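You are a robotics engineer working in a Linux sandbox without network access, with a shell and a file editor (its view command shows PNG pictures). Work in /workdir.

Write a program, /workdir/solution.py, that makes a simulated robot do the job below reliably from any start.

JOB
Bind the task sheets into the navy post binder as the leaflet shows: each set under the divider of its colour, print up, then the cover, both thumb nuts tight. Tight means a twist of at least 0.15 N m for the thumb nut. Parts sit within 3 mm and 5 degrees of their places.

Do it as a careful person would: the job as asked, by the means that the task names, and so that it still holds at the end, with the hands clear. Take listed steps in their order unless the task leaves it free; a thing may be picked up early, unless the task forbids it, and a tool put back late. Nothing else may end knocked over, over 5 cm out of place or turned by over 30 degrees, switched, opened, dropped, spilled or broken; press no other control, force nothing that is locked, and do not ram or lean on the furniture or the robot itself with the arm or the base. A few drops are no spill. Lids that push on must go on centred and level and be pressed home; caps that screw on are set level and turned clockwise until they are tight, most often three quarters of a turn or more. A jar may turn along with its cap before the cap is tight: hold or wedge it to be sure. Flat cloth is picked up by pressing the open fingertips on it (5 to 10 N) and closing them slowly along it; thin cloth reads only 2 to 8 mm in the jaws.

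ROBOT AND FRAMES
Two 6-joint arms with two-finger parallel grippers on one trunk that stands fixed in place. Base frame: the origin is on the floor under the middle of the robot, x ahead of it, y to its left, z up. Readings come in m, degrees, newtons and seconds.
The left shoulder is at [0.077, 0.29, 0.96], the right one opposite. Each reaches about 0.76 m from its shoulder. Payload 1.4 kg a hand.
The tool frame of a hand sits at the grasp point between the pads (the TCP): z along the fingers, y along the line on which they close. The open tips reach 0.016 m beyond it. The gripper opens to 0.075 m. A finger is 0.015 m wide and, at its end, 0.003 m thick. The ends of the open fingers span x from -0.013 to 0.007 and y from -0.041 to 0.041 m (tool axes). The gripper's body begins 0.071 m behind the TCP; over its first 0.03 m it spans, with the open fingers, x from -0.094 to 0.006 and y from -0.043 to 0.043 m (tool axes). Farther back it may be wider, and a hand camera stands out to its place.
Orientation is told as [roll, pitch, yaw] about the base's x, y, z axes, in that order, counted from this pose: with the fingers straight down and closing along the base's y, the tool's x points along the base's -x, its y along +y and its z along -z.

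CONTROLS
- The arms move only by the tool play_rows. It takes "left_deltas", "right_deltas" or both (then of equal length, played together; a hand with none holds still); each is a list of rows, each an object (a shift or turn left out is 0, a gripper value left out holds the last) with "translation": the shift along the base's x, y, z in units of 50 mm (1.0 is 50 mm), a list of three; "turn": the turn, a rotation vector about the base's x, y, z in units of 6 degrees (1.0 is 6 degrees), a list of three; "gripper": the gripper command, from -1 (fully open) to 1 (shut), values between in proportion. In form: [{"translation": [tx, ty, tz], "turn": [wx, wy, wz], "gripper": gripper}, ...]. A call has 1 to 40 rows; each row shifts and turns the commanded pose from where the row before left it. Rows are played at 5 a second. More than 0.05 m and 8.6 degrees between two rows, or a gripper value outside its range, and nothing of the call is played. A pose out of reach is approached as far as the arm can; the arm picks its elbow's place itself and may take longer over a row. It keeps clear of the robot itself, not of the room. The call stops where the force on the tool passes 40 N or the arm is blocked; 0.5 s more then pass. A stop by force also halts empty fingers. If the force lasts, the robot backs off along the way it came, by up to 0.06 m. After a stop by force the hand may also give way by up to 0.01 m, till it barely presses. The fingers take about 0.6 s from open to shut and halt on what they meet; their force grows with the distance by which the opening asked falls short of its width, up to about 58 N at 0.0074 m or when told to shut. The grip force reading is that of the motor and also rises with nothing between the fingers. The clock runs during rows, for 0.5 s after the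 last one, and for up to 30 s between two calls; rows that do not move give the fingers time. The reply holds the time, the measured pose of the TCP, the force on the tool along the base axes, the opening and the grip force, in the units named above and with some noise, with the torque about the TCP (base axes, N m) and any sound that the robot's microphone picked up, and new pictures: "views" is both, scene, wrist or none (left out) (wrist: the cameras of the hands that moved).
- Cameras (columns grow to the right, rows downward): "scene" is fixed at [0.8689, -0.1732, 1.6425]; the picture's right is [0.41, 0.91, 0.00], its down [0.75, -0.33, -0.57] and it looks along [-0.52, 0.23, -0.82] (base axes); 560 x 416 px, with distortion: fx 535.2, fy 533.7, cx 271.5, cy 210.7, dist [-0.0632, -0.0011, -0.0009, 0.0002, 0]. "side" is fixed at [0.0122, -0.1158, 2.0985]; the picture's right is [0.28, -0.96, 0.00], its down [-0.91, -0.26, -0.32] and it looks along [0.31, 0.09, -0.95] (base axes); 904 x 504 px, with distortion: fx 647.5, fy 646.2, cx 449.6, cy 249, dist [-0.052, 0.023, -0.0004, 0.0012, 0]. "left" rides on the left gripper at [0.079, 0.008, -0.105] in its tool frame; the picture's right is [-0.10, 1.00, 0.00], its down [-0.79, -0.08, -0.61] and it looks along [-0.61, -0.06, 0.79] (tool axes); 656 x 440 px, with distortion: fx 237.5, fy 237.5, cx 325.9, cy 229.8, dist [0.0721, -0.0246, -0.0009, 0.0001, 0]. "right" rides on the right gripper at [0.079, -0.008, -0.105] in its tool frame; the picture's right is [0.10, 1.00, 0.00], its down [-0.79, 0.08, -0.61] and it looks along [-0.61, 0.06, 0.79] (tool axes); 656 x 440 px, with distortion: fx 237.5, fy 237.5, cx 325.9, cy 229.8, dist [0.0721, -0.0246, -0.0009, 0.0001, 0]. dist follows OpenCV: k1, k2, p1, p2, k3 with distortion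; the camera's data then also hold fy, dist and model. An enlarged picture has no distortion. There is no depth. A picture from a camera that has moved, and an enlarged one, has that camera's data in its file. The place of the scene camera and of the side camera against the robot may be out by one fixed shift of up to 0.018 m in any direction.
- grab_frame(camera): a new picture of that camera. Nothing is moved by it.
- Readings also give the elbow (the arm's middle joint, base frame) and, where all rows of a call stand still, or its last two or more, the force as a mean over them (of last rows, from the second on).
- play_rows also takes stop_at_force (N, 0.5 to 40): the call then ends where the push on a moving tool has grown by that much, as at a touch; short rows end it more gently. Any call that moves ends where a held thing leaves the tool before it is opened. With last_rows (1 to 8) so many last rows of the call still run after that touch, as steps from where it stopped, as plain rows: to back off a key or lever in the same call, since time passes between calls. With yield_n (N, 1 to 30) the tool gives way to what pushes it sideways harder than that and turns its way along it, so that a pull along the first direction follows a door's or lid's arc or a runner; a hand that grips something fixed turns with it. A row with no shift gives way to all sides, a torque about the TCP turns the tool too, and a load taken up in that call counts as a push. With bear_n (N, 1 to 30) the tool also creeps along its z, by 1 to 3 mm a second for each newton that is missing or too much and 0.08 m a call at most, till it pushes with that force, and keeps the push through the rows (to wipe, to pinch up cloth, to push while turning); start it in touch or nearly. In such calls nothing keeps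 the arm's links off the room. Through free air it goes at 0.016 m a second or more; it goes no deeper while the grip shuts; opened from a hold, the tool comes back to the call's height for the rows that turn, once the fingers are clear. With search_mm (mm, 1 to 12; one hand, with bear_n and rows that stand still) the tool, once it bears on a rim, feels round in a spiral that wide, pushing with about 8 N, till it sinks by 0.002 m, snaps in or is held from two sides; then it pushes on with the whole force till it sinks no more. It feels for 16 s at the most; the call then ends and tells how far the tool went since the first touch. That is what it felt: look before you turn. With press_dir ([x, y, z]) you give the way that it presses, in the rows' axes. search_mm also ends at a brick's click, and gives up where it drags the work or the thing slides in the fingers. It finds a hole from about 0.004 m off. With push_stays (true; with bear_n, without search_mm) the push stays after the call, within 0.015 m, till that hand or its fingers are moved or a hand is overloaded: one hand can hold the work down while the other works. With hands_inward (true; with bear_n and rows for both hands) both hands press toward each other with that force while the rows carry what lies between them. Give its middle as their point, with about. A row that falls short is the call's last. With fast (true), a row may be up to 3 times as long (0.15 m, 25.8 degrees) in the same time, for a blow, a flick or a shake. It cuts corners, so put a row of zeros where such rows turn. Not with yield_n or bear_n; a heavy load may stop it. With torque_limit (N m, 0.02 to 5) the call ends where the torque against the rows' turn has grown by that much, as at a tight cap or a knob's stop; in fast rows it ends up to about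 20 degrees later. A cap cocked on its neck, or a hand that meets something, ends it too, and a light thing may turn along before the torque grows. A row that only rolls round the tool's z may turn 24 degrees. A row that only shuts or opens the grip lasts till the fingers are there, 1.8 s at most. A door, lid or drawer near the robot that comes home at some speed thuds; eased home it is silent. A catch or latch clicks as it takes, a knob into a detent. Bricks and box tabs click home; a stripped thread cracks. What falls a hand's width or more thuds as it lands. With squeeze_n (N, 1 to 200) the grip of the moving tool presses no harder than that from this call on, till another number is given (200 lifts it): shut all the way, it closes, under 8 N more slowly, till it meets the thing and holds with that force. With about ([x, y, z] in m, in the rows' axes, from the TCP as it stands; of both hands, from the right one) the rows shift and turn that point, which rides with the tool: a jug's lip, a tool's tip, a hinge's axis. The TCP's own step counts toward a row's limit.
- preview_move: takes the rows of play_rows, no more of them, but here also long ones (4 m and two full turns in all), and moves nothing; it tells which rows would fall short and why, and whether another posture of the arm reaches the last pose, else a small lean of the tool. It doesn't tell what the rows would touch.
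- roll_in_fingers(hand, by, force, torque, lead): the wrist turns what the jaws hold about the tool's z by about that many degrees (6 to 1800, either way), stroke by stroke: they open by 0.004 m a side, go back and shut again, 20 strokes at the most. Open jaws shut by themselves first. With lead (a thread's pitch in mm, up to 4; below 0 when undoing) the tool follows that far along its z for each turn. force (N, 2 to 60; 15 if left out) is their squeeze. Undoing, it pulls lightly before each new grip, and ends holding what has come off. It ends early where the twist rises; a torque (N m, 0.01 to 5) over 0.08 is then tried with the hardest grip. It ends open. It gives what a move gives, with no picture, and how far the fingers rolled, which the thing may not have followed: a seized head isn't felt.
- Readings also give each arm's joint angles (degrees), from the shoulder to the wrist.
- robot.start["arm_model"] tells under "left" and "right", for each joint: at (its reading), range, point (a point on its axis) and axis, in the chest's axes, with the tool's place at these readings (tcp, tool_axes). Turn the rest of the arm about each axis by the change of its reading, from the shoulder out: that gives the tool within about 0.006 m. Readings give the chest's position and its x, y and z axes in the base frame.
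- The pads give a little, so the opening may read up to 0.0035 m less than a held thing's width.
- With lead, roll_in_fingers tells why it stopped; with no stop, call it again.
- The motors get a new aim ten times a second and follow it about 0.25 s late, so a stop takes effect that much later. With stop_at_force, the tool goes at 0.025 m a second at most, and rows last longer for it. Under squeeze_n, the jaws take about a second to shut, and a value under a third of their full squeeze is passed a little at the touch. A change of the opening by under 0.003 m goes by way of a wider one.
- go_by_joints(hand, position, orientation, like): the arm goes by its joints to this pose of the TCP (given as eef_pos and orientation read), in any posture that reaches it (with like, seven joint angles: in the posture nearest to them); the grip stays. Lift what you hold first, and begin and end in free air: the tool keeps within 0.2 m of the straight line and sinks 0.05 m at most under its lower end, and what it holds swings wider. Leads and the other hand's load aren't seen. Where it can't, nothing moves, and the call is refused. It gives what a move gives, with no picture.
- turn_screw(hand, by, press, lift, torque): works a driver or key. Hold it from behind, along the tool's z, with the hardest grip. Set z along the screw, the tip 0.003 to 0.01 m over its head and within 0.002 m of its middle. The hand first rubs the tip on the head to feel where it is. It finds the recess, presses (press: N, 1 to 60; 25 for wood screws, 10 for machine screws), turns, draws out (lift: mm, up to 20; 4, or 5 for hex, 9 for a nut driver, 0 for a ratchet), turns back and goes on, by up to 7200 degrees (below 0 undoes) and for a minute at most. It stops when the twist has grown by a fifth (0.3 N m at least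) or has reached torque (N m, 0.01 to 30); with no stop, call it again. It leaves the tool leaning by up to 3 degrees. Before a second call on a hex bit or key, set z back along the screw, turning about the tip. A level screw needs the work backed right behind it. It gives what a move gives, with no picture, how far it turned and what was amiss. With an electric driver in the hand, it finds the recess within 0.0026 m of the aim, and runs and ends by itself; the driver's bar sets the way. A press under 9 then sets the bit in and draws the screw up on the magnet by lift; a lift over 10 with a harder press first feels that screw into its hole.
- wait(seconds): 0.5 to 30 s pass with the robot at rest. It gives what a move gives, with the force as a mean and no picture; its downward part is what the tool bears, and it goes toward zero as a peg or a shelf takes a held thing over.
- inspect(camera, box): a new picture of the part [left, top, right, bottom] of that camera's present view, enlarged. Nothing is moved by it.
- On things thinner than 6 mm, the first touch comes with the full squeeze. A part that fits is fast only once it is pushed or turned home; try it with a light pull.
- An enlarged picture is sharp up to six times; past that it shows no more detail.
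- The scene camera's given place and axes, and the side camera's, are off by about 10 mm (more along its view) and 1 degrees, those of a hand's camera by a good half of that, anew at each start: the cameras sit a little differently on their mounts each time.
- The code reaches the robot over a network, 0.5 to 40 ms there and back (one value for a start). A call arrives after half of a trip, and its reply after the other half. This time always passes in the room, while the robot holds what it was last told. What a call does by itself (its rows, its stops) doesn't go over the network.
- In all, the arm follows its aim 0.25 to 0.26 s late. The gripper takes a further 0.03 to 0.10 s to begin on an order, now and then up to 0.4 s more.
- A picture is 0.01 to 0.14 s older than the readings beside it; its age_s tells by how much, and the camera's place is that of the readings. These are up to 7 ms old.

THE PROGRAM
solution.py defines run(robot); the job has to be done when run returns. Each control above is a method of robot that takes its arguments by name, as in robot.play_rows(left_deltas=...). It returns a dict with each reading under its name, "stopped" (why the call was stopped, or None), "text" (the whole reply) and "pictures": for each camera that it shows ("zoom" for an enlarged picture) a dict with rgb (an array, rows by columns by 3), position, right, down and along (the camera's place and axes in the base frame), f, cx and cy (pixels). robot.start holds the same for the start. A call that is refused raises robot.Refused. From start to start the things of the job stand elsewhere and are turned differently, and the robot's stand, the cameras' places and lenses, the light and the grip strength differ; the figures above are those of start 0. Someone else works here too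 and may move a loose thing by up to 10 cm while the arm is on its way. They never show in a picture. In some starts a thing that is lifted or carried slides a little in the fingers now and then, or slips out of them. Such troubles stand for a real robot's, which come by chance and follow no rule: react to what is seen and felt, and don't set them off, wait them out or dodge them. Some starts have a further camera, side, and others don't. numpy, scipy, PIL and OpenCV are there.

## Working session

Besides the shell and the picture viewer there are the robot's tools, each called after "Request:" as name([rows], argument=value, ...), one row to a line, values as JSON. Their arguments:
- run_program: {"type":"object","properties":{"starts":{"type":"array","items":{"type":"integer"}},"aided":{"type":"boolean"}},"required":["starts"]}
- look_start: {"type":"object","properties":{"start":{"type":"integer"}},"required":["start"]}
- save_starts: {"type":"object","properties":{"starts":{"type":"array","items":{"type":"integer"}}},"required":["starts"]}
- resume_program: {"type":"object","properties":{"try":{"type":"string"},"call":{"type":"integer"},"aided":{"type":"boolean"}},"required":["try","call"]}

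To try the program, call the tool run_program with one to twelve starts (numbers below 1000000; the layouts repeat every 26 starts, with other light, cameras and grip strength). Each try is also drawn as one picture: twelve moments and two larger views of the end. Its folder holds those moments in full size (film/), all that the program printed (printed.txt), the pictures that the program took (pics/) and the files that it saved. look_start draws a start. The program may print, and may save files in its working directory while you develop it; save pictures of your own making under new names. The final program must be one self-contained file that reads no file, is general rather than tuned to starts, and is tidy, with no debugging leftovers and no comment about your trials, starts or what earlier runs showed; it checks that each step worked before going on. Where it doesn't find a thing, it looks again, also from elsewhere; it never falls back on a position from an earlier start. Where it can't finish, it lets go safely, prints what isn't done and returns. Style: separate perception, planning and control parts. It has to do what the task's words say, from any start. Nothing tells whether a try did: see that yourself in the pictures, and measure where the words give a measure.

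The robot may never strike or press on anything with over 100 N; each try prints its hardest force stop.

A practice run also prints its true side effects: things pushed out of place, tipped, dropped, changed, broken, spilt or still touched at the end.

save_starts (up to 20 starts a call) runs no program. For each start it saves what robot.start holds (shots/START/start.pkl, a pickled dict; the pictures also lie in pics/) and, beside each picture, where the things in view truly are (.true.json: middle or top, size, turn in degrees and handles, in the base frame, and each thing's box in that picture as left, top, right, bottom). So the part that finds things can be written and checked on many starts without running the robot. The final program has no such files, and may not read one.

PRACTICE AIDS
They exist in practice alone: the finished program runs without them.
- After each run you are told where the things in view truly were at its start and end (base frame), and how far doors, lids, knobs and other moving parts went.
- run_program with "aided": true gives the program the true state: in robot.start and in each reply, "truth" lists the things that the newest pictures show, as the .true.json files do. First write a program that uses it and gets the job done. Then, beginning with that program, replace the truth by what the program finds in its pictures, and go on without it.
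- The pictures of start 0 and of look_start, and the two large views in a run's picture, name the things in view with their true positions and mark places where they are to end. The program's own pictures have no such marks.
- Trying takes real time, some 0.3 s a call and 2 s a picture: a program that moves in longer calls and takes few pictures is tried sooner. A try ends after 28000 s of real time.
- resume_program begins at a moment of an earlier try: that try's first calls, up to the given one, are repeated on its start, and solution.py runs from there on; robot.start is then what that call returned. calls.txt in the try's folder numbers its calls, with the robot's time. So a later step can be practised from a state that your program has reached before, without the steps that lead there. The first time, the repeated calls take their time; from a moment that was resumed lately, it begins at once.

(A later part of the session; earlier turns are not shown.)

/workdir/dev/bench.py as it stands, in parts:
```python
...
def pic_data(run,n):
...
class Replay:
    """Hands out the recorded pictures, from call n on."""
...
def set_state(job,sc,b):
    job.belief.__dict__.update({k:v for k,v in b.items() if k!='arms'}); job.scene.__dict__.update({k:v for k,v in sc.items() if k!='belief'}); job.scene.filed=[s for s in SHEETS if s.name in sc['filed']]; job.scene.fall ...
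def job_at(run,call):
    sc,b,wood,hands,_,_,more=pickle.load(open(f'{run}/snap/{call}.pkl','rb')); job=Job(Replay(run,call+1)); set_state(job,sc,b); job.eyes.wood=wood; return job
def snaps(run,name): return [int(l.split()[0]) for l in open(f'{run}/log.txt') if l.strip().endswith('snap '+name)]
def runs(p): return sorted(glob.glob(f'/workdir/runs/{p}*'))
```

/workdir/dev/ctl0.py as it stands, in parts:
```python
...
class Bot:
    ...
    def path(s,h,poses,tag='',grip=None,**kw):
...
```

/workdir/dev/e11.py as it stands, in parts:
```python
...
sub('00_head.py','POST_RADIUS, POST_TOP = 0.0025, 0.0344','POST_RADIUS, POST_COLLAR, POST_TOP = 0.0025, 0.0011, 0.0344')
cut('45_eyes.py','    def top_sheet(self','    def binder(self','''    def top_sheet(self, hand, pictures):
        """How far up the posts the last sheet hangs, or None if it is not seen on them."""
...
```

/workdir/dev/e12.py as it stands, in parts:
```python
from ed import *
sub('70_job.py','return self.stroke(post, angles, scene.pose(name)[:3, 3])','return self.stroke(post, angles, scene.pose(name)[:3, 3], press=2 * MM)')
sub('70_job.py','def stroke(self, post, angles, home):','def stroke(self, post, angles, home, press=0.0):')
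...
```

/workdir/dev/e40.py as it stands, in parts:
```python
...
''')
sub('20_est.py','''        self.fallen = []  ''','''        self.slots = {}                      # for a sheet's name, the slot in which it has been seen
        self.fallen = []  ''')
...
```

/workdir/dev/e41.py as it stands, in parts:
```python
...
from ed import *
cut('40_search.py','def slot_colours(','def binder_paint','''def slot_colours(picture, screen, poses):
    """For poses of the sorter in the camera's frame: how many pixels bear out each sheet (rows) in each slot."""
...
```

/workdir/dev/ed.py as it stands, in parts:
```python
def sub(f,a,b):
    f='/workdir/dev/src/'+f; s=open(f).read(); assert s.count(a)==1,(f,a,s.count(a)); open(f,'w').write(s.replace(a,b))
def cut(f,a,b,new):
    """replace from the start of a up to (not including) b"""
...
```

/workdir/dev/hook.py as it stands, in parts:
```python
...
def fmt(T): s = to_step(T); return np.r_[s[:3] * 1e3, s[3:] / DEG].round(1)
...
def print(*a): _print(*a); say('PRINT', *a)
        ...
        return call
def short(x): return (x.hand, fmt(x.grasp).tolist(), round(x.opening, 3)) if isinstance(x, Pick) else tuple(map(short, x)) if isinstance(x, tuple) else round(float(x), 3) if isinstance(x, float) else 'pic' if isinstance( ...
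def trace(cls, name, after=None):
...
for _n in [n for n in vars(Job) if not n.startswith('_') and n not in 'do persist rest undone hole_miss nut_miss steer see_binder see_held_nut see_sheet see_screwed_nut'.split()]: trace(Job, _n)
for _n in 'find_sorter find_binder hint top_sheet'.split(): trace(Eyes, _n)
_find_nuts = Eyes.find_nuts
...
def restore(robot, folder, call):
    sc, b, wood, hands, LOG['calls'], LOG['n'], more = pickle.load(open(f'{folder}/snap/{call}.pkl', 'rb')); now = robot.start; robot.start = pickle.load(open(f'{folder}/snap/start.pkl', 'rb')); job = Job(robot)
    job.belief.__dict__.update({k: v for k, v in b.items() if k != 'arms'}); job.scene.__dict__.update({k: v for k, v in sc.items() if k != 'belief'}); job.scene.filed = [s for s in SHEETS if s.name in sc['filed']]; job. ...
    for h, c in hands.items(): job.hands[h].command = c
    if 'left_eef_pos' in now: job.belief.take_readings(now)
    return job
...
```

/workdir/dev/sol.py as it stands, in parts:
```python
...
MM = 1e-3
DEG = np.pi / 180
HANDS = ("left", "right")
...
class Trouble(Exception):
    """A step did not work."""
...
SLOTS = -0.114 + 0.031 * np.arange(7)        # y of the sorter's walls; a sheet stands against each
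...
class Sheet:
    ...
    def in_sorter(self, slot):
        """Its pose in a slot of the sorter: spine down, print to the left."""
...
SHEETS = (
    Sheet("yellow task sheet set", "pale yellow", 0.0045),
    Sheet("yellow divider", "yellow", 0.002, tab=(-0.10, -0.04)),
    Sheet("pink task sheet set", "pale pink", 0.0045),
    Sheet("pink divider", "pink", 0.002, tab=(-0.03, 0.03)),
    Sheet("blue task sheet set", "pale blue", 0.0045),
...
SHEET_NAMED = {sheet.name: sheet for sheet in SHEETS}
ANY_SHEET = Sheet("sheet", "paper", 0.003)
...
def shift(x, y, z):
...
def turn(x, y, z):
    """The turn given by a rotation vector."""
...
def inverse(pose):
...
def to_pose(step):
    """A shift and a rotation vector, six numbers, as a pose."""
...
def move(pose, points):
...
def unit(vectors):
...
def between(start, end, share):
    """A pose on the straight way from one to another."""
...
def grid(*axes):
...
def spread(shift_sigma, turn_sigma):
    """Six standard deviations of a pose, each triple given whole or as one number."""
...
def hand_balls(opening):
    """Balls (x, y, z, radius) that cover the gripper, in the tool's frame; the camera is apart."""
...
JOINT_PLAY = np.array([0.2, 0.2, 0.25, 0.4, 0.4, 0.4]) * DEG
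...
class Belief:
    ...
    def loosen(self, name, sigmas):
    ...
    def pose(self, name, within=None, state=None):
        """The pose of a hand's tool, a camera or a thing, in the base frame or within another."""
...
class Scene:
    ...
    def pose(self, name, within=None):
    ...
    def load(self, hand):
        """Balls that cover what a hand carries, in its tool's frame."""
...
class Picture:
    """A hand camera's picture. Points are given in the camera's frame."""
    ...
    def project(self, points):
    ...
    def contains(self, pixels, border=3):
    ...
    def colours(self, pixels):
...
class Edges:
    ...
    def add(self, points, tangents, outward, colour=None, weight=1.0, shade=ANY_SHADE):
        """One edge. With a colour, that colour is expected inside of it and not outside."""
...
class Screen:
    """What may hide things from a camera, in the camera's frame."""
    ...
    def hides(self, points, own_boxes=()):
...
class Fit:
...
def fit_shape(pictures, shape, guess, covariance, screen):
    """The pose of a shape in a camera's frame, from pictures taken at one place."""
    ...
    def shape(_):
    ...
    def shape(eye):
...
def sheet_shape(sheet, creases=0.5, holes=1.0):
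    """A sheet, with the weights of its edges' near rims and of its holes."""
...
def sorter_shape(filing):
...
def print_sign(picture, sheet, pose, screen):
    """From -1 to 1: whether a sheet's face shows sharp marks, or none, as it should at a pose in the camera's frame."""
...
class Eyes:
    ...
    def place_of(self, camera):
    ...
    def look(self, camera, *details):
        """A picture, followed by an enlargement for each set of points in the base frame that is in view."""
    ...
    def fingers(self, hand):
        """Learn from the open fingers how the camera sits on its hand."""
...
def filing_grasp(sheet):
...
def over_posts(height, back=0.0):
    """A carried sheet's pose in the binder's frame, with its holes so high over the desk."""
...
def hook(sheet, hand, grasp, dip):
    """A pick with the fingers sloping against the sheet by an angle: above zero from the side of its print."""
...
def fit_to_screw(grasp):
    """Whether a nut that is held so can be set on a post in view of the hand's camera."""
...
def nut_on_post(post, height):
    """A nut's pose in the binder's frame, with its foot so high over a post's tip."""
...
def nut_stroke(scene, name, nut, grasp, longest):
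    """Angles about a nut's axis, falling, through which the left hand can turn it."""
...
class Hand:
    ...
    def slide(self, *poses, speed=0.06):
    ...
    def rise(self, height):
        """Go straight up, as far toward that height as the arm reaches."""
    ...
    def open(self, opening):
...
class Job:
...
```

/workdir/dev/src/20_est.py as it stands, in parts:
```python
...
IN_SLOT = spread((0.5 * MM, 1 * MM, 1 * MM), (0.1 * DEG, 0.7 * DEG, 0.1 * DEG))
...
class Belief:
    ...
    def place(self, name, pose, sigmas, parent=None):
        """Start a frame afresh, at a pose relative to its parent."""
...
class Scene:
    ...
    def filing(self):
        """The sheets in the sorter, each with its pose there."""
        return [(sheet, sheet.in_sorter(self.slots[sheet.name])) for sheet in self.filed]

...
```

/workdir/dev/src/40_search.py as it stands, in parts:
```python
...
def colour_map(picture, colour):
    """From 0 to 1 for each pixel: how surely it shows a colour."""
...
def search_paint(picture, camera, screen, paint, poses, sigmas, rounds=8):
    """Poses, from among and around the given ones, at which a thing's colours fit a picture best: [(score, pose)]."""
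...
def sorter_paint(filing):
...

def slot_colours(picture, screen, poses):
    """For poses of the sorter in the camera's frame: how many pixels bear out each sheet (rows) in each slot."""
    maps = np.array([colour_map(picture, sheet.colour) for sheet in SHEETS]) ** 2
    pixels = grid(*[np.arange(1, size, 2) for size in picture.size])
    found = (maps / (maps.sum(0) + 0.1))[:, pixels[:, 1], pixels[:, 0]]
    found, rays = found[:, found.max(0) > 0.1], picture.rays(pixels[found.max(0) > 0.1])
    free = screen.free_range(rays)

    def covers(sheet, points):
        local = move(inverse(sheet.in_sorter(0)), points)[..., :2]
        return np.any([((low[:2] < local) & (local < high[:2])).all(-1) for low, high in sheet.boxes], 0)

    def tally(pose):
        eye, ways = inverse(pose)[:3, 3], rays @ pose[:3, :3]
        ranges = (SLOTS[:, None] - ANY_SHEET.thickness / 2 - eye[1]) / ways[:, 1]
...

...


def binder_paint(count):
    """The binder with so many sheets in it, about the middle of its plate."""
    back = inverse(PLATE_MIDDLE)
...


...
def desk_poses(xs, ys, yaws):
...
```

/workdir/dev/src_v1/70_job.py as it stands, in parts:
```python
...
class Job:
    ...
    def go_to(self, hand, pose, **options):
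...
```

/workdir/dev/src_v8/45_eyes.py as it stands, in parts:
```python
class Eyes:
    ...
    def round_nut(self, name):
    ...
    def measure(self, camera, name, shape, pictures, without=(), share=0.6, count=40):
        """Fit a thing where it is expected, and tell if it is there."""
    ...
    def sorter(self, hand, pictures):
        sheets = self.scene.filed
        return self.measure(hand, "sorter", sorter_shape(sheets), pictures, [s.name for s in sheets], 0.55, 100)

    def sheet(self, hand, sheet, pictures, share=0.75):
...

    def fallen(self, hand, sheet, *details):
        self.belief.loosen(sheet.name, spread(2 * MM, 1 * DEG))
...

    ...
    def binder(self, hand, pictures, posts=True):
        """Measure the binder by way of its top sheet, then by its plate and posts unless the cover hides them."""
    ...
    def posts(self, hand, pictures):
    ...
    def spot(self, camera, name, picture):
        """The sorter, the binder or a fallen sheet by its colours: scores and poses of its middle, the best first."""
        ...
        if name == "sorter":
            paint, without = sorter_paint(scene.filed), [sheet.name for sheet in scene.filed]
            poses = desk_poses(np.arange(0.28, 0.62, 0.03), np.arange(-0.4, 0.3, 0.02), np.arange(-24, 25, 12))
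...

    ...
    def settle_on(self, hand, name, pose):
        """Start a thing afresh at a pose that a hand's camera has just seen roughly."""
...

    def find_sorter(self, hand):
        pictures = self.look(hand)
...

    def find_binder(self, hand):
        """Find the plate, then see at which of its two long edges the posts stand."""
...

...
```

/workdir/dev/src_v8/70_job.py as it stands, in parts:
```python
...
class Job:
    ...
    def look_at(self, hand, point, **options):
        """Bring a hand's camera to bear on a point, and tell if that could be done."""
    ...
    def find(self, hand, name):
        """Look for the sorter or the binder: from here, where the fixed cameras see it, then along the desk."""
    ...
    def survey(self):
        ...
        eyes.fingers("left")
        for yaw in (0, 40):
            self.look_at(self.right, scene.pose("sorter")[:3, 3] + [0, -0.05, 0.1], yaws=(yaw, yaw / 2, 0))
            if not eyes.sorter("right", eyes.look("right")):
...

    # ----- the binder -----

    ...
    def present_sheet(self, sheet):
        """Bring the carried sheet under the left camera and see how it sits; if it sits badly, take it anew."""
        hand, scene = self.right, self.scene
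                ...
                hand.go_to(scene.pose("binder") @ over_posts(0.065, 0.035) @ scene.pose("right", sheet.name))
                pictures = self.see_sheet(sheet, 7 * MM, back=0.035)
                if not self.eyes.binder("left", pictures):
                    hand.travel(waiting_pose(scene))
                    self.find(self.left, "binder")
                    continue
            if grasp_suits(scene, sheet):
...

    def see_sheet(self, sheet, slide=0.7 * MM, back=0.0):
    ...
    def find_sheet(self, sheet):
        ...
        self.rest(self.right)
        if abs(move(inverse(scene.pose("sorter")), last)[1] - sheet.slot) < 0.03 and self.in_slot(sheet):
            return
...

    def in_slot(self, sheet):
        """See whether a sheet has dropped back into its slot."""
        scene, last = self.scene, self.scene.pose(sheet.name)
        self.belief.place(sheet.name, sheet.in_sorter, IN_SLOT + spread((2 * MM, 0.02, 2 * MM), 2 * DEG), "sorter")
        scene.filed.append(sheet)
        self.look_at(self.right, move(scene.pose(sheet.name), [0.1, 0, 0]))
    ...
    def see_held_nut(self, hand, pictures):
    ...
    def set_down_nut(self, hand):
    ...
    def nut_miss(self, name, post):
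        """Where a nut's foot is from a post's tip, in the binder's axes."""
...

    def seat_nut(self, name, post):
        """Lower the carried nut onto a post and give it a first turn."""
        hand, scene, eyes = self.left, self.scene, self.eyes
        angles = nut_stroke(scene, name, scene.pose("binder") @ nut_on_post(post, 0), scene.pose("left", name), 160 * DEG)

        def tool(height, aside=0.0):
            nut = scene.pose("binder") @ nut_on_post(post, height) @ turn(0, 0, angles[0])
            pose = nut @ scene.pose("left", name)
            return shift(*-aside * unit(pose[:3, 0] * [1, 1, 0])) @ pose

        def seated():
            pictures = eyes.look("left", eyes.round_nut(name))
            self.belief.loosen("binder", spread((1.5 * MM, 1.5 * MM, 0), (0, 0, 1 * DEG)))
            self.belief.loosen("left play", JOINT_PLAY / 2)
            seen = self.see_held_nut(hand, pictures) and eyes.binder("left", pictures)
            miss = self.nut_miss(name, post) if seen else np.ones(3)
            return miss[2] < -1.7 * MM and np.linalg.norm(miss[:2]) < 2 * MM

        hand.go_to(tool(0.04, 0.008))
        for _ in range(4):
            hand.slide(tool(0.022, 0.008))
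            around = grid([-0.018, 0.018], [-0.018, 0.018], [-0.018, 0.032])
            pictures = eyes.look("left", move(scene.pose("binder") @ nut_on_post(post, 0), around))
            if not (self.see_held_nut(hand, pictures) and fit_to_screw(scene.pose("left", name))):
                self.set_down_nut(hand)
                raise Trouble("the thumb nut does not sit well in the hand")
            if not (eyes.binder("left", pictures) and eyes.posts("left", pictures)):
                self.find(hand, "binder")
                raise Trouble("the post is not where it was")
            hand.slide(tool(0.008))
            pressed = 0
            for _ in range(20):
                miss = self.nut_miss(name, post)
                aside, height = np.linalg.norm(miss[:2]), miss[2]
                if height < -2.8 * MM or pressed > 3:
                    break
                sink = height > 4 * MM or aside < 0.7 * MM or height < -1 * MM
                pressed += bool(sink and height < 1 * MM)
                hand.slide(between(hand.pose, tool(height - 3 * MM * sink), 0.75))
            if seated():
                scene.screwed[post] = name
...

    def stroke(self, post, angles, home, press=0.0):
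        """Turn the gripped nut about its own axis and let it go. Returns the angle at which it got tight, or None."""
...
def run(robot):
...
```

```bash
cd /workdir/dev && cat > e42.py <<'EOF'
import sys; sys.path.insert(0,'/workdir/dev')
from ed import *
cut('40_search.py','def slot_colours(','def binder_paint','''def read_slots(picture, screen, pose, sigmas):
    """Tell by the colours along their top edges which slot each sheet is in.

    The sorter's pose in the camera's frame may be rough. Returns a score from 0 to 1, the slots and a better pose.
    """
    maps = np.array([colour_map(picture, sheet.colour) for sheet in SHEETS]) ** 2
    maps *= np.clip(picture.rgb.max(2) / 20 - 0.3, 0, 1) / (maps.sum(0) + 0.1)
    strip = grid([-0.005, -0.001, 0.005], np.linspace(-0.095, 0.095, 20), [0.0])
    points = np.array([[move(sheet.in_sorter(slot), strip + [sheet.fore, 0, 0]) for slot in range(len(SLOTS))]
                       for sheet in SHEETS])
    shown = ~screen.hides(move(pose, points).reshape(-1, 3)).reshape(points.shape[:-1])
    weights, rng = np.where(strip[:, 0] < 0, 1.0, -0.5), np.random.default_rng(0)

    def reading(pose):
        pixels = picture.project(move(pose, points))
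        columns, rows = np.moveaxis(np.rint(np.clip(pixels, 0, picture.size - 1)).astype(int), -1, 0)
        counted = weights * (shown & picture.contains(pixels))
        found = maps[np.arange(len(SHEETS))[:, None, None], rows, columns]
        votes = (counted * found).sum(-1) / (np.maximum(counted, 0).sum(-1) + 5)
        sheets, slots = linear_sum_assignment(votes, maximize=True)
        return votes[sheets, slots].mean(), dict(zip(SHEET_NAMED, slots.tolist())), pose

    best = [reading(pose)]
    for scale in np.geomspace(1, 0.15, 5):
        starts = [best[i % len(best)][2] for i in range(150)]
        best += [reading(start @ to_pose(scale * sigmas * rng.normal(size=6))) for start in starts]
        best = sorted(best, key=lambda found: -found[0])[:10]
    return best[0]


''')
EOF
python3 e42.py && python3 build.py && cat > t26.py <<'EOF'
from bench import *
import sys,time,re,os
from multiprocessing import Pool
TRUE=[3,0,1,6,5,2,4]
R=pickle.load(open('/workdir/out/slots.pkl','rb'))
SIG=spread((0.005,0.018,0.005),(1*DEG,2*DEG,5*DEG))
def one(k):
    name,res=R[k]; run='/workdir/runs/'+name; out=name; t=time.time()
    f=f'/workdir/out/blank_{name}.pkl'
    job=Job(Replay(run,1)); e,sc=job.eyes,job.scene
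    for h in HANDS: e.fingers(h)
    pic=e.look('left')[0]; cam=e.place_of('left'); screen=e.screen('left',['sorter'])
    if not os.path.exists(f):
        poses=desk_poses(np.arange(0.28,0.62,0.03),np.arange(-0.4,0.3,0.02),np.arange(-24,25,12)); sig=spread((0.015,0.012,0),(0,0,8*DEG))
        pickle.dump(search_paint(pic,cam,screen,sorter_paint([(ANY_SHEET,ANY_SHEET.in_sorter(i)) for i in range(7)]),poses,sig,6),open(f,'wb'))
    blank=pickle.load(open(f,'rb'))
    views=[(pic,screen,inverse(cam)@blank[0][1],res[0][3])]+[(Picture(d,w),s,p0,p) for d,w,s,p,_,p0 in res[1:]]
    for pic,screen,p,true in views:
        s,o,q=read_slots(pic,screen,p,SIG); o=list(o.values())
        out+=f' | {"ok" if o==TRUE else o} {s:.2f} {fmt(inverse(true)@q)[:3].round()}'
    return out+f' {time.time()-t:.1f}'
if __name__=='__main__':
    with Pool(2) as p:
        for r in p.imap(one,range(len(R))): print(r)
EOF
export OMP_NUM_THREADS=1 OPENBLAS_NUM_THREADS=1; python3 t26.py
```

```text
027_start124 | ok 0.43 [-4.  3. -1.] | ok 0.47 [11.  4. -1.] | ok 0.50 [11. 11. -4.] 3.2
027_start125 | ok 0.33 [-10.  15.   8.] | ok 0.49 [ 1.  2. -0.] | ok 0.53 [-3. -2.  2.] 3.7
027_start126 | ok 0.42 [-9.  7.  3.] | ok 0.47 [-15.   2.  -1.] | ok 0.53 [-5. -3. -0.] 3.0
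027_start127 | ok 0.45 [-12.  -9.  -6.] | ok 0.47 [ 8.  4. -1.] | ok 0.53 [ 4. -2.  3.] 3.5
027_start128 | ok 0.45 [-22.   7.   3.] | ok 0.49 [-3.  2. -2.] | ok 0.56 [-4. -1. -0.] 3.0
027_start129 | [5, 0, 1, 6, 3, 2, 4] 0.43 [-11.  11.   6.] | ok 0.46 [12.  3. -1.] | ok 0.54 [ 9.  6. -2.] 3.1
027_start130 | ok 0.49 [ -9. -23. -17.] | ok 0.47 [-18.  -6.  -4.] | ok 0.48 [-22.  -3.   1.] 3.2
027_start131 | ok 0.45 [-19.  14.   5.] | ok 0.45 [16.  6. -2.] | ok 0.50 [20.  7. -1.] 3.7
027_start132 | ok 0.48 [-1. -9. -7.] | ok 0.47 [-5.  2. -5.] | ok 0.51 [-14. -10.   2.] 4.1
027_start133 | ok 0.48 [-5. -6. -6.] | ok 0.49 [-0.  2. -1.] | ok 0.55 [-4. -1.  0.] 4.0
027_start134 | ok 0.47 [-24.  -9.  -6.] | ok 0.49 [-13.   2.  -2.] | ok 0.53 [-1. -7.  5.] 3.8
027_start135 | ok 0.40 [ 0.  4. -0.] | ok 0.51 [-11.   1.   1.] | ok 0.55 [-5.  0. -1.] 3.8
032_start136 | ok 0.43 [-9. -2. -2.] | ok 0.47 [12.  1. -1.] | ok 0.51 [13.  3. -3.] 3.2
032_start137 | ok 0.46 [-8.  1. -2.] | ok 0.48 [-1.  7. -4.] | ok 0.54 [-0.  1. -1.] 3.3
032_start138 | ok 0.37 [ 0.  4. -2.] | ok 0.47 [-2. -0. -2.] | ok 0.54 [ 1. -5.  2.] 3.9
032_start139 | ok 0.48 [-16.  -0.  -2.] | ok 0.48 [-2. -3. -0.] | ok 0.53 [-3. -5.  2.] 3.1
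032_start140 | ok 0.44 [-16.  14.   9.] | ok 0.48 [ 4. -0. -2.] | ok 0.53 [ 7.  5. -5.] 3.8
032_start141 | ok 0.45 [-12.   5.   2.] | ok 0.46 [-2.  1. -1.] | ok 0.54 [-7.  0. -1.] 3.2
032_start142 | ok 0.45 [-7.  7.  2.] | ok 0.47 [12.  2.  0.] | ok 0.51 [11.  5. -4.] 4.0
032_start143 | ok 0.44 [-11.  15.   6.] | ok 0.46 [ 1. -3. -2.] | ok 0.53 [-2. -4.  0.] 3.5
032_start144 | ok 0.40 [-8.  2. -1.] | ok 0.46 [-25.  -3.  -2.] | ok 0.44 [-33.  -7.   3.] 4.2
032_start145 | ok 0.45 [-19.   3.  -1.] | ok 0.47 [-3. -2.  1.] | ok 0.52 [ 6. -2.  1.] 3.9
032_start146 | ok 0.39 [-24.  35.  16.] | ok 0.49 [1. 3. 0.] | ok 0.53 [14. -1. -0.] 3.9
032_start147 | ok 0.39 [-16.   8.   6.] | ok 0.51 [-7.  4. -3.] | ok 0.53 [ 3. -4.  2.] 4.0
038_start148 | ok 0.45 [-20.   7.   2.] | ok 0.47 [-18.  -5.  -2.] | ok 0.52 [-22.  -4.   0.] 3.8
038_start149 | ok 0.44 [-19. -11.  -9.] | ok 0.46 [-1. -0. -1.] | ok 0.55 [ 1. -0. -0.] 3.4
038_start150 | ok 0.47 [-10.   2.  -0.] | ok 0.48 [11.  6.  1.] | ok 0.53 [15. 10. -3.] 3.2
038_start151 | ok 0.36 [-16.   4.   1.] | ok 0.49 [-2.  2.  1.] | ok 0.54 [ 7. -1. -1.] 3.8
038_start152 | ok 0.46 [-5.  0. -1.] | ok 0.46 [-17.  -1.   0.] | ok 0.51 [-21.  -2.   1.] 3.3
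038_start153 | ok 0.44 [-7.  3. -1.] | ok 0.47 [ 0.  3. -3.] | ok 0.52 [10.  5. -2.] 3.4
038_start154 | ok 0.42 [-24.  15.   7.] | ok 0.48 [ 7.  2. -4.] | ok 0.55 [ 3.  2. -1.] 3.7
038_start155 | ok 0.46 [3. 7. 2.] | ok 0.44 [25.  2. -0.] | ok 0.52 [11.  4. -1.] 3.6
038_start156 | ok 0.47 [-19.  -9.  -6.] | ok 0.45 [-23.  -3.  -2.] | ok 0.52 [-17.  -2.   1.] 3.9
038_start164 | ok 0.46 [-5. -4. -4.] | ok 0.48 [-4.  1.  1.] | ok 0.54 [-4. -9.  4.] 3.2
038_start168 | ok 0.43 [-10.  -2.  -4.] | ok 0.47 [ 8.  4. -2.] | ok 0.54 [ 4. -3.  1.] 3.6
038_start169 | ok 0.47 [-13.   1.  -1.] | ok 0.48 [-4. -3. -3.] | ok 0.53 [-5. -6.  3.] 3.3
```

```bash
cd /workdir/dev && cat > e43.py <<'EOF'
import sys; sys.path.insert(0,'/workdir/dev')
from ed import *
sub('40_search.py','''def read_slots(picture, screen, pose, sigmas):
    """Tell by the colours along their top edges which slot each sheet is in.

    The sorter's pose in the camera's frame may be rough. Returns a score from 0 to 1, the slots and a better pose.
    """
''','''def tell_slots(picture, screen, pose):
    """A score, and the slot of each sheet by the colour along its top edge, from the sorter's rough pose in view."""
''')
sub('40_search.py','''    best = [reading(pose)]
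''','''    best, sigmas = [reading(pose)], spread((5 * MM, 18 * MM, 5 * MM), (1 * DEG, 2 * DEG, 5 * DEG))
''')
sub('40_search.py','''    return best[0]


def binder_paint''','''    return best[0][:2]


def binder_paint''')
sub('20_est.py','''        """The sheets in the sorter, each with its pose there."""
''','''        """The sheets in the sorter, each with its pose there; any sheets as long as they are not told apart."""
        if not self.slots:
            return [(ANY_SHEET, ANY_SHEET.in_sorter(slot)) for slot in range(len(SLOTS))]
''')
sub('45_eyes.py','''        sheets = self.scene.filed
        return self.measure(hand, "sorter", sorter_shape(sheets), pictures, [s.name for s in sheets], 0.55, 100)
''','''        sheets = [sheet.name for sheet in self.scene.filed]
        return self.measure(hand, "sorter", sorter_shape(self.scene.filing()), pictures, sheets, 0.55, 100)
''')
sub('45_eyes.py','sorter_paint(scene.filed)','sorter_paint(scene.filing())')
cut('45_eyes.py','    def find_sorter(self, hand):','    def find_binder','''    def slots(self, hand, picture, sorter):
        """For each sheet's name its slot, with the full sorter at about that pose; empty if the picture won't tell."""
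        screen = self.screen(hand, ["sorter", *SHEET_NAMED])
        score, slots = tell_slots(picture, screen, inverse(self.place_of(hand)) @ sorter)
        return slots if score > 0.25 else {}

    def find_sorter(self, hand):
        """Find the sorter and, unless that is known, which sheet is in which of its slots."""
        pictures, scene, known = self.look(hand), self.scene, self.scene.slots
        score, pose = self.spot(hand, "sorter", pictures[0])[0]
        if not known:
            scene.slots = self.slots(hand, pictures[0], pose)
            score, pose = self.spot(hand, "sorter", pictures[0])[0]
        if scene.slots and score > 0.3:
            self.settle_on(hand, "sorter", pose)
            if not known:
                for sheet, in_sorter in scene.filing():
                    self.belief.place(sheet.name, in_sorter, IN_SLOT, "sorter")
            if self.sorter(hand, pictures):
                return True
        scene.slots = known
        return False

''')
cut('70_job.py','''        for yaw in (0, 40):
            self.look_at(self.right''','    # ----- the binder -----','''        self.check_slots()
        eyes.fingers("right")

    def check_slots(self):
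        """Measure the sorter with the right camera until two views in a row bear out which sheet is where."""
        scene, eyes, agreed = self.scene, self.eyes, 0
        for yaw in (0, 40, -20, 20, 0, 40):
            self.look_at(self.right, scene.pose("sorter")[:3, 3] + [0, -0.05, 0.1], yaws=(yaw, yaw / 2, 0))
            pictures = eyes.look("right")
            if eyes.slots("right", pictures[0], scene.pose("sorter")) == scene.slots and eyes.sorter("right", pictures):
                agreed += 1
            else:
                scene.slots, agreed = {}, 0
                self.find(self.right, "sorter")
            if agreed == 2:
                return
        raise Trouble("the sheets in the sorter cannot be told apart")

''')
sub('70_job.py','''        if abs(move(inverse(scene.pose("sorter")), last)[1] - sheet.slot) < 0.03 and self.in_slot(sheet):''',
'''        slot = SLOTS[scene.slots[sheet.name]]
        if abs(move(inverse(scene.pose("sorter")), last)[1] - slot) < 0.03 and self.in_slot(sheet):''')
sub('70_job.py','''        self.belief.place(sheet.name, sheet.in_sorter, IN_SLOT + spread((2 * MM, 0.02, 2 * MM), 2 * DEG), "sorter")
''','''        self.belief.place(sheet.name, sheet.in_sorter(scene.slots[sheet.name]),
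                          IN_SLOT + spread((2 * MM, 0.02, 2 * MM), 2 * DEG), "sorter")
''')
EOF
python3 e43.py && python3 build.py && python3 - <<'EOF'
s=open('/workdir/dev/bench.py').read()
s=s.replace("def job_at(","_ss=set_state\ndef set_state(job,sc,b): _ss(job,sc,b); job.scene.slots=job.scene.slots or dict(zip(SHEET_NAMED,[3,0,1,6,5,2,4]))\ndef job_at(")
open('/workdir/dev/bench.py','w').write(s)
s=open('/workdir/dev/hook.py').read()
s=s.replace("    for h, c in hands.items(): job.hands[h].command = c","    job.scene.slots = job.scene.slots or dict(zip(SHEET_NAMED, [3, 0, 1, 6, 5, 2, 4]))\n    for h, c in hands.items(): job.hands[h].command = c")
s=s.replace("'find_sorter find_binder hint top_sheet'","'find_sorter find_binder hint top_sheet slots'")
s=s.replace("def short(x): return ","def short(x): return list(x.values()) if isinstance(x, dict) else ")
open('/workdir/dev/hook.py','w').write(s)
EOF
cat > t27.py <<'EOF'
from bench import *
import sys,time,re,os
from multiprocessing import Pool
TRUE=[3,0,1,6,5,2,4]
def one(run):
    job=Job(Replay(run,1)); e,sc=job.eyes,job.scene
    ref=job_at(run,snaps(run,'bind_sheet')[0]).scene.pose('sorter'); out=run[-12:]
    for c in e.fixed:
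        s,p=e.spot(c,'sorter',Picture(e.robot.start['pictures'][c],e.wood[c]))[0]; out+=f' {c} {s:.2f} {fmt(inverse(ref)@p)[:2].round()}'
    for h in HANDS: e.fingers(h)
    ok=e.find_sorter('left'); o=list(sc.slots.values())
    return out+f' {ok} {"ok" if o==TRUE else o} {fmt(inverse(ref)@sc.pose("sorter")).round() if ok else ""}'
if __name__=='__main__':
    with Pool(2) as p:
        for r in p.imap(one,runs('020')+runs('032')+runs('038')): print(r)
EOF
export OMP_NUM_THREADS=1 OPENBLAS_NUM_THREADS=1; python3 t27.py
```

```text
020_start112 scene 0.68 [19. -1.] side 0.72 [-0. -5.] True ok [ 6.  3.  0.  0. -0.  2.]
020_start113 scene 0.84 [12.  6.] side 0.85 [-14.  19.] True ok [ 5.  8.  0.  0. -0.  1.]
020_start114 scene 0.76 [-11.  18.] side 0.29 [73. -8.] True ok [ 1.  8.  0.  0. -0.  1.]
020_start115 scene 0.70 [ 3. 19.] side 0.55 [-52. 273.] True ok [13. 12.  0. -0. -0.  2.]
020_start116 scene 0.83 [46. -8.] side 0.75 [  5. -13.] True ok [-10.  -4.   0.   0.  -0.  -2.]
020_start117 scene 0.73 [ 4. -4.] side 0.84 [-26.  42.] True ok [11. 18.  0.  0. -0.  3.]
020_start118 scene 0.70 [10. 15.] side 0.77 [14. 15.] True ok [15. 17.  0.  0. -0.  2.]
020_start119 scene 0.74 [  2. -10.] side 0.57 [ -0. -18.] True ok [-26. -16.   0.   0.  -0.  -4.]
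020_start120 scene 0.72 [-16. -11.] side 0.78 [-36.  16.] True ok [ 0. -6.  0. -0. -0. -1.]
020_start121 scene 0.75 [ 1. -2.] side 0.74 [-4.  3.] True ok [-17.  -6.   0.   0.  -0.  -3.]
020_start122 scene 0.71 [5. 4.] side 0.76 [-9. -6.] True ok [20. 19.  0.  0.  0.  3.]
020_start123 scene 0.71 [11. -5.] side 0.72 [  1. -26.] True ok [-12.  -2.   0.   0.  -0.  -2.]
032_start136 scene 0.77 [  3. -36.] side 0.51 [-28.  -3.] True ok [-11.  -6.   0.   0.   0.  -1.]
032_start137 scene 0.64 [14. -4.] side 0.77 [-11.   3.] True ok [-5. -1.  0.  0.  0.  0.]
032_start138 scene 0.74 [  6. -11.] side 0.56 [-23.  17.] True ok [ 5. 11. -0.  0.  0.  2.]
032_start139 scene 0.75 [6. 2.] side 0.81 [7. 1.] True ok [ 7.  6.  0.  0. -0.  2.]
032_start140 scene 0.73 [-19.  16.] side 0.78 [-20.   3.] True ok [ 2.  7. -0.  0. -0.  1.]
032_start141 scene 0.75 [10.  1.] side 0.74 [ 6. 23.] True ok [14.  7.  0.  0. -0.  2.]
032_start142 scene 0.83 [-10.  -6.] side 0.68 [-28.   9.] True ok [-10.  -4.   0.   0.  -0.  -2.]
032_start143 scene 0.78 [16.  6.] side 0.75 [-3. -1.] True ok [12. 14.  0.  0. -0.  3.]
032_start144 scene 0.72 [37.  6.] side 0.72 [-2. 21.] True ok [18. 15.  0.  0. -0.  2.]
032_start145 scene 0.73 [ -4. -19.] side 0.64 [-8. -8.] True ok [-24. -14.  -0.   0.  -0.  -4.]
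032_start146 scene 0.73 [-20. -15.] side 0.75 [-15. -13.] True ok [-3. -5.  0.  0. -0. -1.]
032_start147 scene 0.70 [-17. -15.] side 0.79 [-16. -12.] True ok [-18.  -5.   0.   0.  -0.  -3.]
038_start148 scene 0.71 [-16. -16.] side 0.45 [-58. 170.] True ok [21. 19.  0.  0.  0.  4.]
038_start149 scene 0.72 [ 27. -22.] side 0.77 [12. -1.] True ok [-14.  -5.   0.   0.  -0.  -2.]
038_start150 scene 0.79 [-8.  2.] side 0.75 [-19.  10.] True ok [ 2.  8.  0.  0. -0.  2.]
038_start151 scene 0.65 [-5. 18.] side 0.75 [9. 6.] True ok [ 8.  7.  0.  0. -0.  3.]
038_start152 scene 0.79 [10. -1.] side 0.59 [-3. 13.] True ok [8. 5. 0. 0. 0. 1.]
038_start153 scene 0.83 [-29.  -7.] side 0.77 [-11.  16.] True ok [19.  5.  0.  0. -0.  4.]
038_start154 scene 0.85 [-17.   2.] side 0.79 [-27.  -1.] True ok [ 5.  9.  0.  0. -0.  1.]
038_start155 scene 0.66 [  8. -39.] side 0.71 [-30.  -6.] True ok [1. 2. 0. 0. 0. 1.]
038_start156 scene 0.75 [ 0. 16.] side 0.79 [22. 17.] True ok [-16.  -7.   0.  -0.   0.  -2.]
038_start164 scene 0.72 [ -2. -20.] side 0.77 [ 2. -8.] True ok [ 6.  6.  0.  0. -0.  2.]
038_start168 scene 0.85 [  6. -15.] side 0.75 [ -4. -22.] True ok [-10.  -3.   0.   0.  -0.  -1.]
038_start169 scene 0.82 [ 3. 13.] side 0.70 [-28.  -6.] True ok [13. 17.  0.  0.  0.  4.]
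```

```bash
cd /workdir/dev && cat > t28.py <<'EOF'
from bench import *
import sys,time,re,os
from multiprocessing import Pool
def marks(picture, sheet, pose, screen):
    xs, ys = np.arange(sheet.spine + 0.024, sheet.fore - 0.024, MM), np.arange(-0.098, 0.098, MM)
    seen = move(pose, grid(xs, ys, [0.0]))
    pixels = picture.project(seen)
    shown = (picture.contains(pixels) & ~screen.hides(seen)).reshape(len(xs), len(ys))
    shown = cv2.erode(shown.astype(np.uint8), np.ones((15, 15), np.uint8)) > 0
    light = np.log(picture.colours(pixels).mean(1) + 12).reshape(shown.shape)
    marks = np.abs(cv2.GaussianBlur(light, (0, 0), 1) - cv2.GaussianBlur(light, (0, 0), 3)) > 0.1
    return int((marks&shown).sum()), round(shown.mean(),2)
def one(run):
    L=open(f'{run}/log.txt').read().splitlines(); out=run[-12:]; snap=None; seen=set()
    for i,l in enumerate(L):
        if l.endswith('snap bind_sheet'): snap=int(l.split()[0]); moved=False
        if snap and 'look_at left' in l: moved=True
        m=re.search(r'> present_sheet (.*)',l)
        if m and not moved and m.group(1) not in seen:
            name=m.group(1); seen.add(name); sheet=SHEET_NAMED[name]
            c=[int(x.split()[0]) for x in L[i:i+4] if f'left {name}: True' in x]
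            if not c: continue
            job=job_at(run,snap); sc=job.scene; k,d=pic_data(run,c[0]-1)
            if k!='left': continue
            pic=Picture(d,job.eyes.wood['left']); cam=job.eyes.place_of('left')
            guess=inverse(cam)@sc.pose('binder')@over_posts(0.065,0.035)
            balls=hand_balls(0.016); tool=guess@filing_grasp(sheet)
            s0=job.eyes.screen('left',['sorter','binder',*SHEET_NAMED])
            screen=Screen([],np.vstack([s0.centres[:len(s0.centres)//2],move(tool,balls[:,:3])]),np.r_[s0.radii[:len(s0.radii)//2],balls[:,3]+0.002])
            fit=fit_shape([pic],sheet_shape(sheet),guess,np.diag(spread(0.01,4*DEG)**2),screen)
            out+=f' {SHEETS.index(sheet)}:{marks(pic,sheet,fit.pose,screen)[0]}/{marks(pic,sheet,fit.pose,screen)[1]}'+('?' if fit.share<0.7 else '')
    return out
if __name__=='__main__':
    with Pool(2) as p:
        for r in p.imap(one,runs('027')+runs('032')+runs('038')): print(r)
EOF
export OMP_NUM_THREADS=1 OPENBLAS_NUM_THREADS=1; python3 t28.py
```

```text
027_start124 1:1039/0.95 2:2918/0.96 3:1032/0.95 4:2788/0.95 5:543/0.95 6:2081/0.93
027_start125 1:464/0.79 2:1986/0.8 3:485/0.78 4:2000/0.77
027_start126 1:1422/0.96 2:3951/0.97 3:1244/0.94 4:3849/0.95 5:658/0.95 6:2608/0.96
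027_start127 1:1398/0.9 2:3852/0.9 3:1250/0.9 4:3778/0.9 5:634/0.9 6:2380/0.91
027_start128 1:1453/0.95 2:4126/0.98 3:1325/0.96 4:4064/0.96 5:673/0.96 6:2669/0.95
027_start129 1:1204/0.94 2:3299/0.93 3:1140/0.93 4:3166/0.93 5:577/0.93 6:2475/0.95
027_start130 1:1031/0.92 2:2433/0.92 3:1054/0.89 4:2411/0.9 5:540/0.91 6:1998/0.91
027_start131 1:966/0.92 2:2674/0.92 3:1051/0.94 4:2630/0.92 5:523/0.91 6:2149/0.92
027_start132 1:1539/0.97 2:4137/0.97 3:1311/0.96 4:4101/0.97 5:670/0.93 6:2477/0.93
027_start133 1:1327/0.94 2:3389/0.94 3:1236/0.93 4:3398/0.94 5:627/0.92 6:2296/0.92
027_start134 1:1258/0.99 2:3573/0.99 3:1163/0.99 4:3615/1.0 5:624/1.0 6:2559/0.98
027_start135 0:4648/0.96 1:1549/0.94 2:4126/0.94 3:1328/0.98 4:4028/0.95
032_start136 1:1226/0.92 2:3016/0.93 3:1173/0.9 4:3065/0.91 5:615/0.92 6:2356/0.93
032_start137 1:501/0.79 2:3293/0.81 3:349/0.8 4:3256/0.81 5:122/0.8 6:1815/0.83
032_start138 1:994/0.95 2:2348/0.95 3:1045/0.94 4:2227/0.94 5:521/0.94 6:1996/0.92
032_start139 1:1100/0.95 2:2457/0.89 3:1110/0.92 5:562/0.92 6:2317/0.91
032_start140 1:1194/0.98 2:3254/1.0 3:1158/0.99 4:3251/1.0 5:611/0.99 6:2481/0.98
032_start141 1:793/0.81 2:3997/0.84 3:343/0.79 4:3820/0.82 5:4/0.82 6:1554/0.79
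032_start142 1:1327/0.99 2:3904/0.99 3:1204/0.99 4:3676/1.0 5:615/0.99 6:2576/0.98
032_start143
032_start144 1:1272/0.94 2:2825/0.91 3:1174/0.91 4:2820/0.92 5:606/0.91 6:2301/0.93
032_start145 1:1432/0.92 2:3972/0.91 3:1259/0.91 4:3892/0.92 5:665/0.92 6:2464/0.93
032_start146 1:1628/0.96 2:4807/0.94 3:1432/0.97 4:4629/0.96 5:773/0.96 6:2912/0.96
032_start147 1:1511/0.88 2:4241/0.96 3:1310/0.98 4:4186/0.98 5:699/0.93 6:2659/0.92
038_start148 1:666/0.75 2:3326/0.76 3:553/0.75 4:3274/0.75 5:211/0.75 6:1573/0.78
038_start149 1:1248/0.97 2:3363/1.0 3:1161/1.0 4:3443/1.0 5:596/0.99 6:2552/0.98
038_start150 1:1324/0.94 2:3635/0.97 3:1231/0.97 4:3651/0.98 5:624/0.97 6:2505/0.96
038_start151 1:1347/0.92 2:3521/0.88 3:844/0.85 4:3565/0.88 5:438/0.87 6:2017/0.88
038_start152 1:1318/0.96 2:3379/0.97 3:1186/0.93 4:3202/0.93 5:603/0.96 6:2427/0.96
038_start153 1:1497/0.9 2:3890/0.94 3:1296/0.94 4:3834/0.95 5:667/0.94 6:2556/0.93
038_start154 1:1374/0.99 2:3768/0.99 3:1285/0.99 4:3707/1.0 5:661/0.99 6:2579/0.99
038_start155 1:1219/1.0 2:3202/1.0 3:1135/0.99 4:3231/0.96 5:586/0.97 6:2519/0.96
038_start156 1:1196/0.94 2:2897/0.94 3:1167/0.93 4:2938/0.94 5:586/0.93 6:2386/0.93
038_start164 1:1643/1.0 2:5222/1.0 3:1455/0.99 4:5041/0.99 5:770/0.99 6:2853/0.98
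038_start168 1:1271/0.89 2:3440/0.89 3:1127/0.9 4:3334/0.88 5:622/0.88 6:2306/0.91
038_start169 1:1130/0.94 2:3412/0.96 3:1125/0.96 4:3429/0.96 5:572/0.96 6:2536/0.92
```

```bash
cd /workdir/dev && cat > e44.py <<'EOF'
import sys; sys.path.insert(0,'/workdir/dev')
from ed import *
sub('45_eyes.py','''    def fallen(self, hand, sheet, *details):''','''    def blank_side(self, hand, sheet, picture):
        """Whether the face of a sheet that should bear its print is well in view and shows none."""
        pose = self.scene.pose(sheet.name, f"{hand} camera")
        return print_sign(picture, sheet, pose, self.screen(hand, [sheet.name])) < -0.8

    def fallen(self, hand, sheet, *details):''')
sub('70_job.py','''                pictures = self.see_sheet(sheet, 7 * MM, back=0.035)
''','''                pictures = self.see_sheet(sheet, 7 * MM, back=0.035)
                if self.eyes.blank_side("left", sheet, pictures[0]):
                    self.belief.place(sheet.name, scene.pose(sheet.name, "right") @ turn(np.pi, 0, 0),
                                      spread(1 * MM, 1 * DEG), "right")
''')
sub('70_job.py','''        """Bring the carried sheet under the left camera and see how it sits; if it sits badly, take it anew."""''',
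'''        """Bring the carried sheet under the left camera; if it sits badly or has its print down, take it anew."""''')
cut('70_job.py','    def seat_nut(self, name, post):','    def stroke(self','''    def seat_nut(self, name, post):
        """Lower the carried nut onto a post and give it a first turn."""
        hand, scene = self.left, self.scene
        on_post = scene.pose("binder") @ nut_on_post(post, 0)
        angles = nut_stroke(scene, name, on_post, scene.pose("left", name), 160 * DEG)
        lead = np.zeros(3)      # sets the aim off against what the nut has missed by

        def tool(height, aside=0.0):
            nut = scene.pose("binder") @ shift(*lead) @ nut_on_post(post, height) @ turn(0, 0, angles[0])
            pose = nut @ scene.pose("left", name)
            return shift(*-aside * unit(pose[:3, 0] * [1, 1, 0])) @ pose

        hand.go_to(tool(0.04, 0.008))
        for _ in range(4):
            hand.slide(tool(0.022, 0.008))
            self.see_nut_over_post(name, post)
            hand.slide(tool(0.008))
            pressed = 0
            for _ in range(20):
                miss = self.nut_miss(name, post) - lead
                aside, height = np.linalg.norm(miss[:2]), miss[2]
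                if height < -2.8 * MM or pressed > 3:
                    break
                sink = height > 4 * MM or aside < 0.7 * MM or height < -1 * MM
                pressed += bool(sink and height < 1 * MM)
                hand.slide(between(hand.pose, tool(height - 3 * MM * sink), 0.75))
            if self.see_lowered_nut(name):
                miss = self.nut_miss(name, post)
                if miss[2] > -1.7 * MM:
                    lead = np.clip(lead - 0.35 * miss, -0.9 * MM, 0.9 * MM) * [1, 1, 0]
                elif np.linalg.norm(miss[:2]) < 2 * MM:
                    scene.screwed[post] = name
                    return self.stroke(post, angles, scene.pose(name)[:3, 3], press=2 * MM)
            hand.rise(0.015)
        raise Trouble("the thumb nut does not go onto its post")

    def see_nut_over_post(self, name, post):
        hand, scene, eyes = self.left, self.scene, self.eyes
        around = grid([-0.018, 0.018], [-0.018, 0.018], [-0.018, 0.032])
        pictures = eyes.look("left", move(scene.pose("binder") @ nut_on_post(post, 0), around))
        if not (self.see_held_nut(hand, pictures) and fit_to_screw(scene.pose("left", name))):
            self.set_down_nut(hand)
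            raise Trouble("the thumb nut does not sit well in the hand")
        if not (eyes.binder("left", pictures) and eyes.posts("left", pictures)):
            self.find(hand, "binder")
            raise Trouble("the post is not where it was")

    def see_lowered_nut(self, name):
        """Measure the nut and the binder, either of which may have given way, and tell if both were seen."""
        pictures = self.eyes.look("left", self.eyes.round_nut(name))
        self.belief.loosen("binder", spread((1.5 * MM, 1.5 * MM, 0), (0, 0, 1 * DEG)))
        self.belief.loosen("left play", JOINT_PLAY / 2)
        return self.see_held_nut(self.left, pictures) and self.eyes.binder("left", pictures)

''')
EOF
python3 e44.py && awk 'length>120{print FILENAME":"FNR": "$0}' src/*.py
```

```text
src/00_head.py:162:     poses[..., :3, :3] = Rotation.from_rotvec(steps[..., 3:].reshape(-1, 3)).as_matrix().reshape(poses[..., :3, :3].shape)
src/30_vision.py:324:             edges.add_circle(hole + [0, 0, np.sign(eye[2]) * sheet.thickness / 2], HOLE_RADIUS, hole=True, weight=weight)
src/30_vision.py:341:                     edges.add_line(start, end, outward + [0, 0, 1], sheet.colour, shade=ANY_SHADE if cover else NOT_DARK)
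src/40_search.py:129:     parts = [(back, PLATE, "navy")] + [(back @ bound_pose(i), SHEETS[i].body, SHEETS[i].colour) for i in range(count)][-1:]
src/40_search.py:136:     rings = [(box, side * margin, sheet.colour, weight) for side, weight in ((-1, 1), (1, -0.7)) for margin in (0.003, 0.01)]
src/40_search.py:149:     poses += [shift(x, y, 0.08) @ turn(np.pi / 2, 0, 0) @ turn(0, 0, np.pi / 2) for x, y in grid(xs, np.arange(-0.13, 0.1, 0.006))]
src/40_search.py:215:         pose = shift(*eye + (spot - eye) * (floor + height + offset[2] - eye[2]) / (spot[2] - eye[2]) - offset) @ posture
src/45_eyes.py:235:             holes = fit_shape(zooms or pictures, hole_shape(sheet), pose, np.diag(spread(1.5 * MM, 0.5 * DEG) ** 2), screen)
src/45_eyes.py:237:                 fit = fit_shape(pictures + zooms * int(holes.strength > 0.5), sheet_shape(sheet, creases=1, holes=2), way,
src/50_plan.py:120:             tries = np.vstack([path[i], (2 * path[i] + path[i - 1] + path[i + 1]) / 4 + sigma * rng.normal(size=(20, 6)),
src/55_task.py:14:     return [edge_grasp(sheet, hand, along, tilt * DEG, rolled, depth) for along, tilt in places for rolled in (False, True)]
src/55_task.py:27:         end = shift(*tool[:3, 3] + [0, 0, up] - back * sorter[:3, 0]) @ turn(*swing * sorter[:3, 1]) @ frame(tool[:3, :3])
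src/55_task.py:154:     """Pushes, as two points each in the binder's frame, for a sheet that hangs: on its edges, or down between the posts."""
src/55_task.py:279:     poses = [shift(x, y, z) @ turn(0, 0, yaw) @ turn(roll, 0, 0) @ inverse(sheet.middle) for x, y, z, yaw, roll in places]
src/55_task.py:280:     given = [(ease, pose) for pose in poses if (ease := giving.ease([pose @ held, pose @ held @ shift(0, 0, -0.05)])) > 0]
src/55_task.py:375:         places = [place for place in grid(np.arange(scene.front + 0.06, scene.back - 0.05, 0.03), np.arange(0, 0.55, 0.03))
src/60_ctl.py:133:         """Grip, as hard as the hand can unless told otherwise, and tell if what is between the fingers is that thick."""
src/70_job.py:499:         for side, y in itertools.product(sides[:2], scene.pose("sorter")[1, 3] + np.array([0.17, -0.2, 0.35, 0.0, 0.6])):
```

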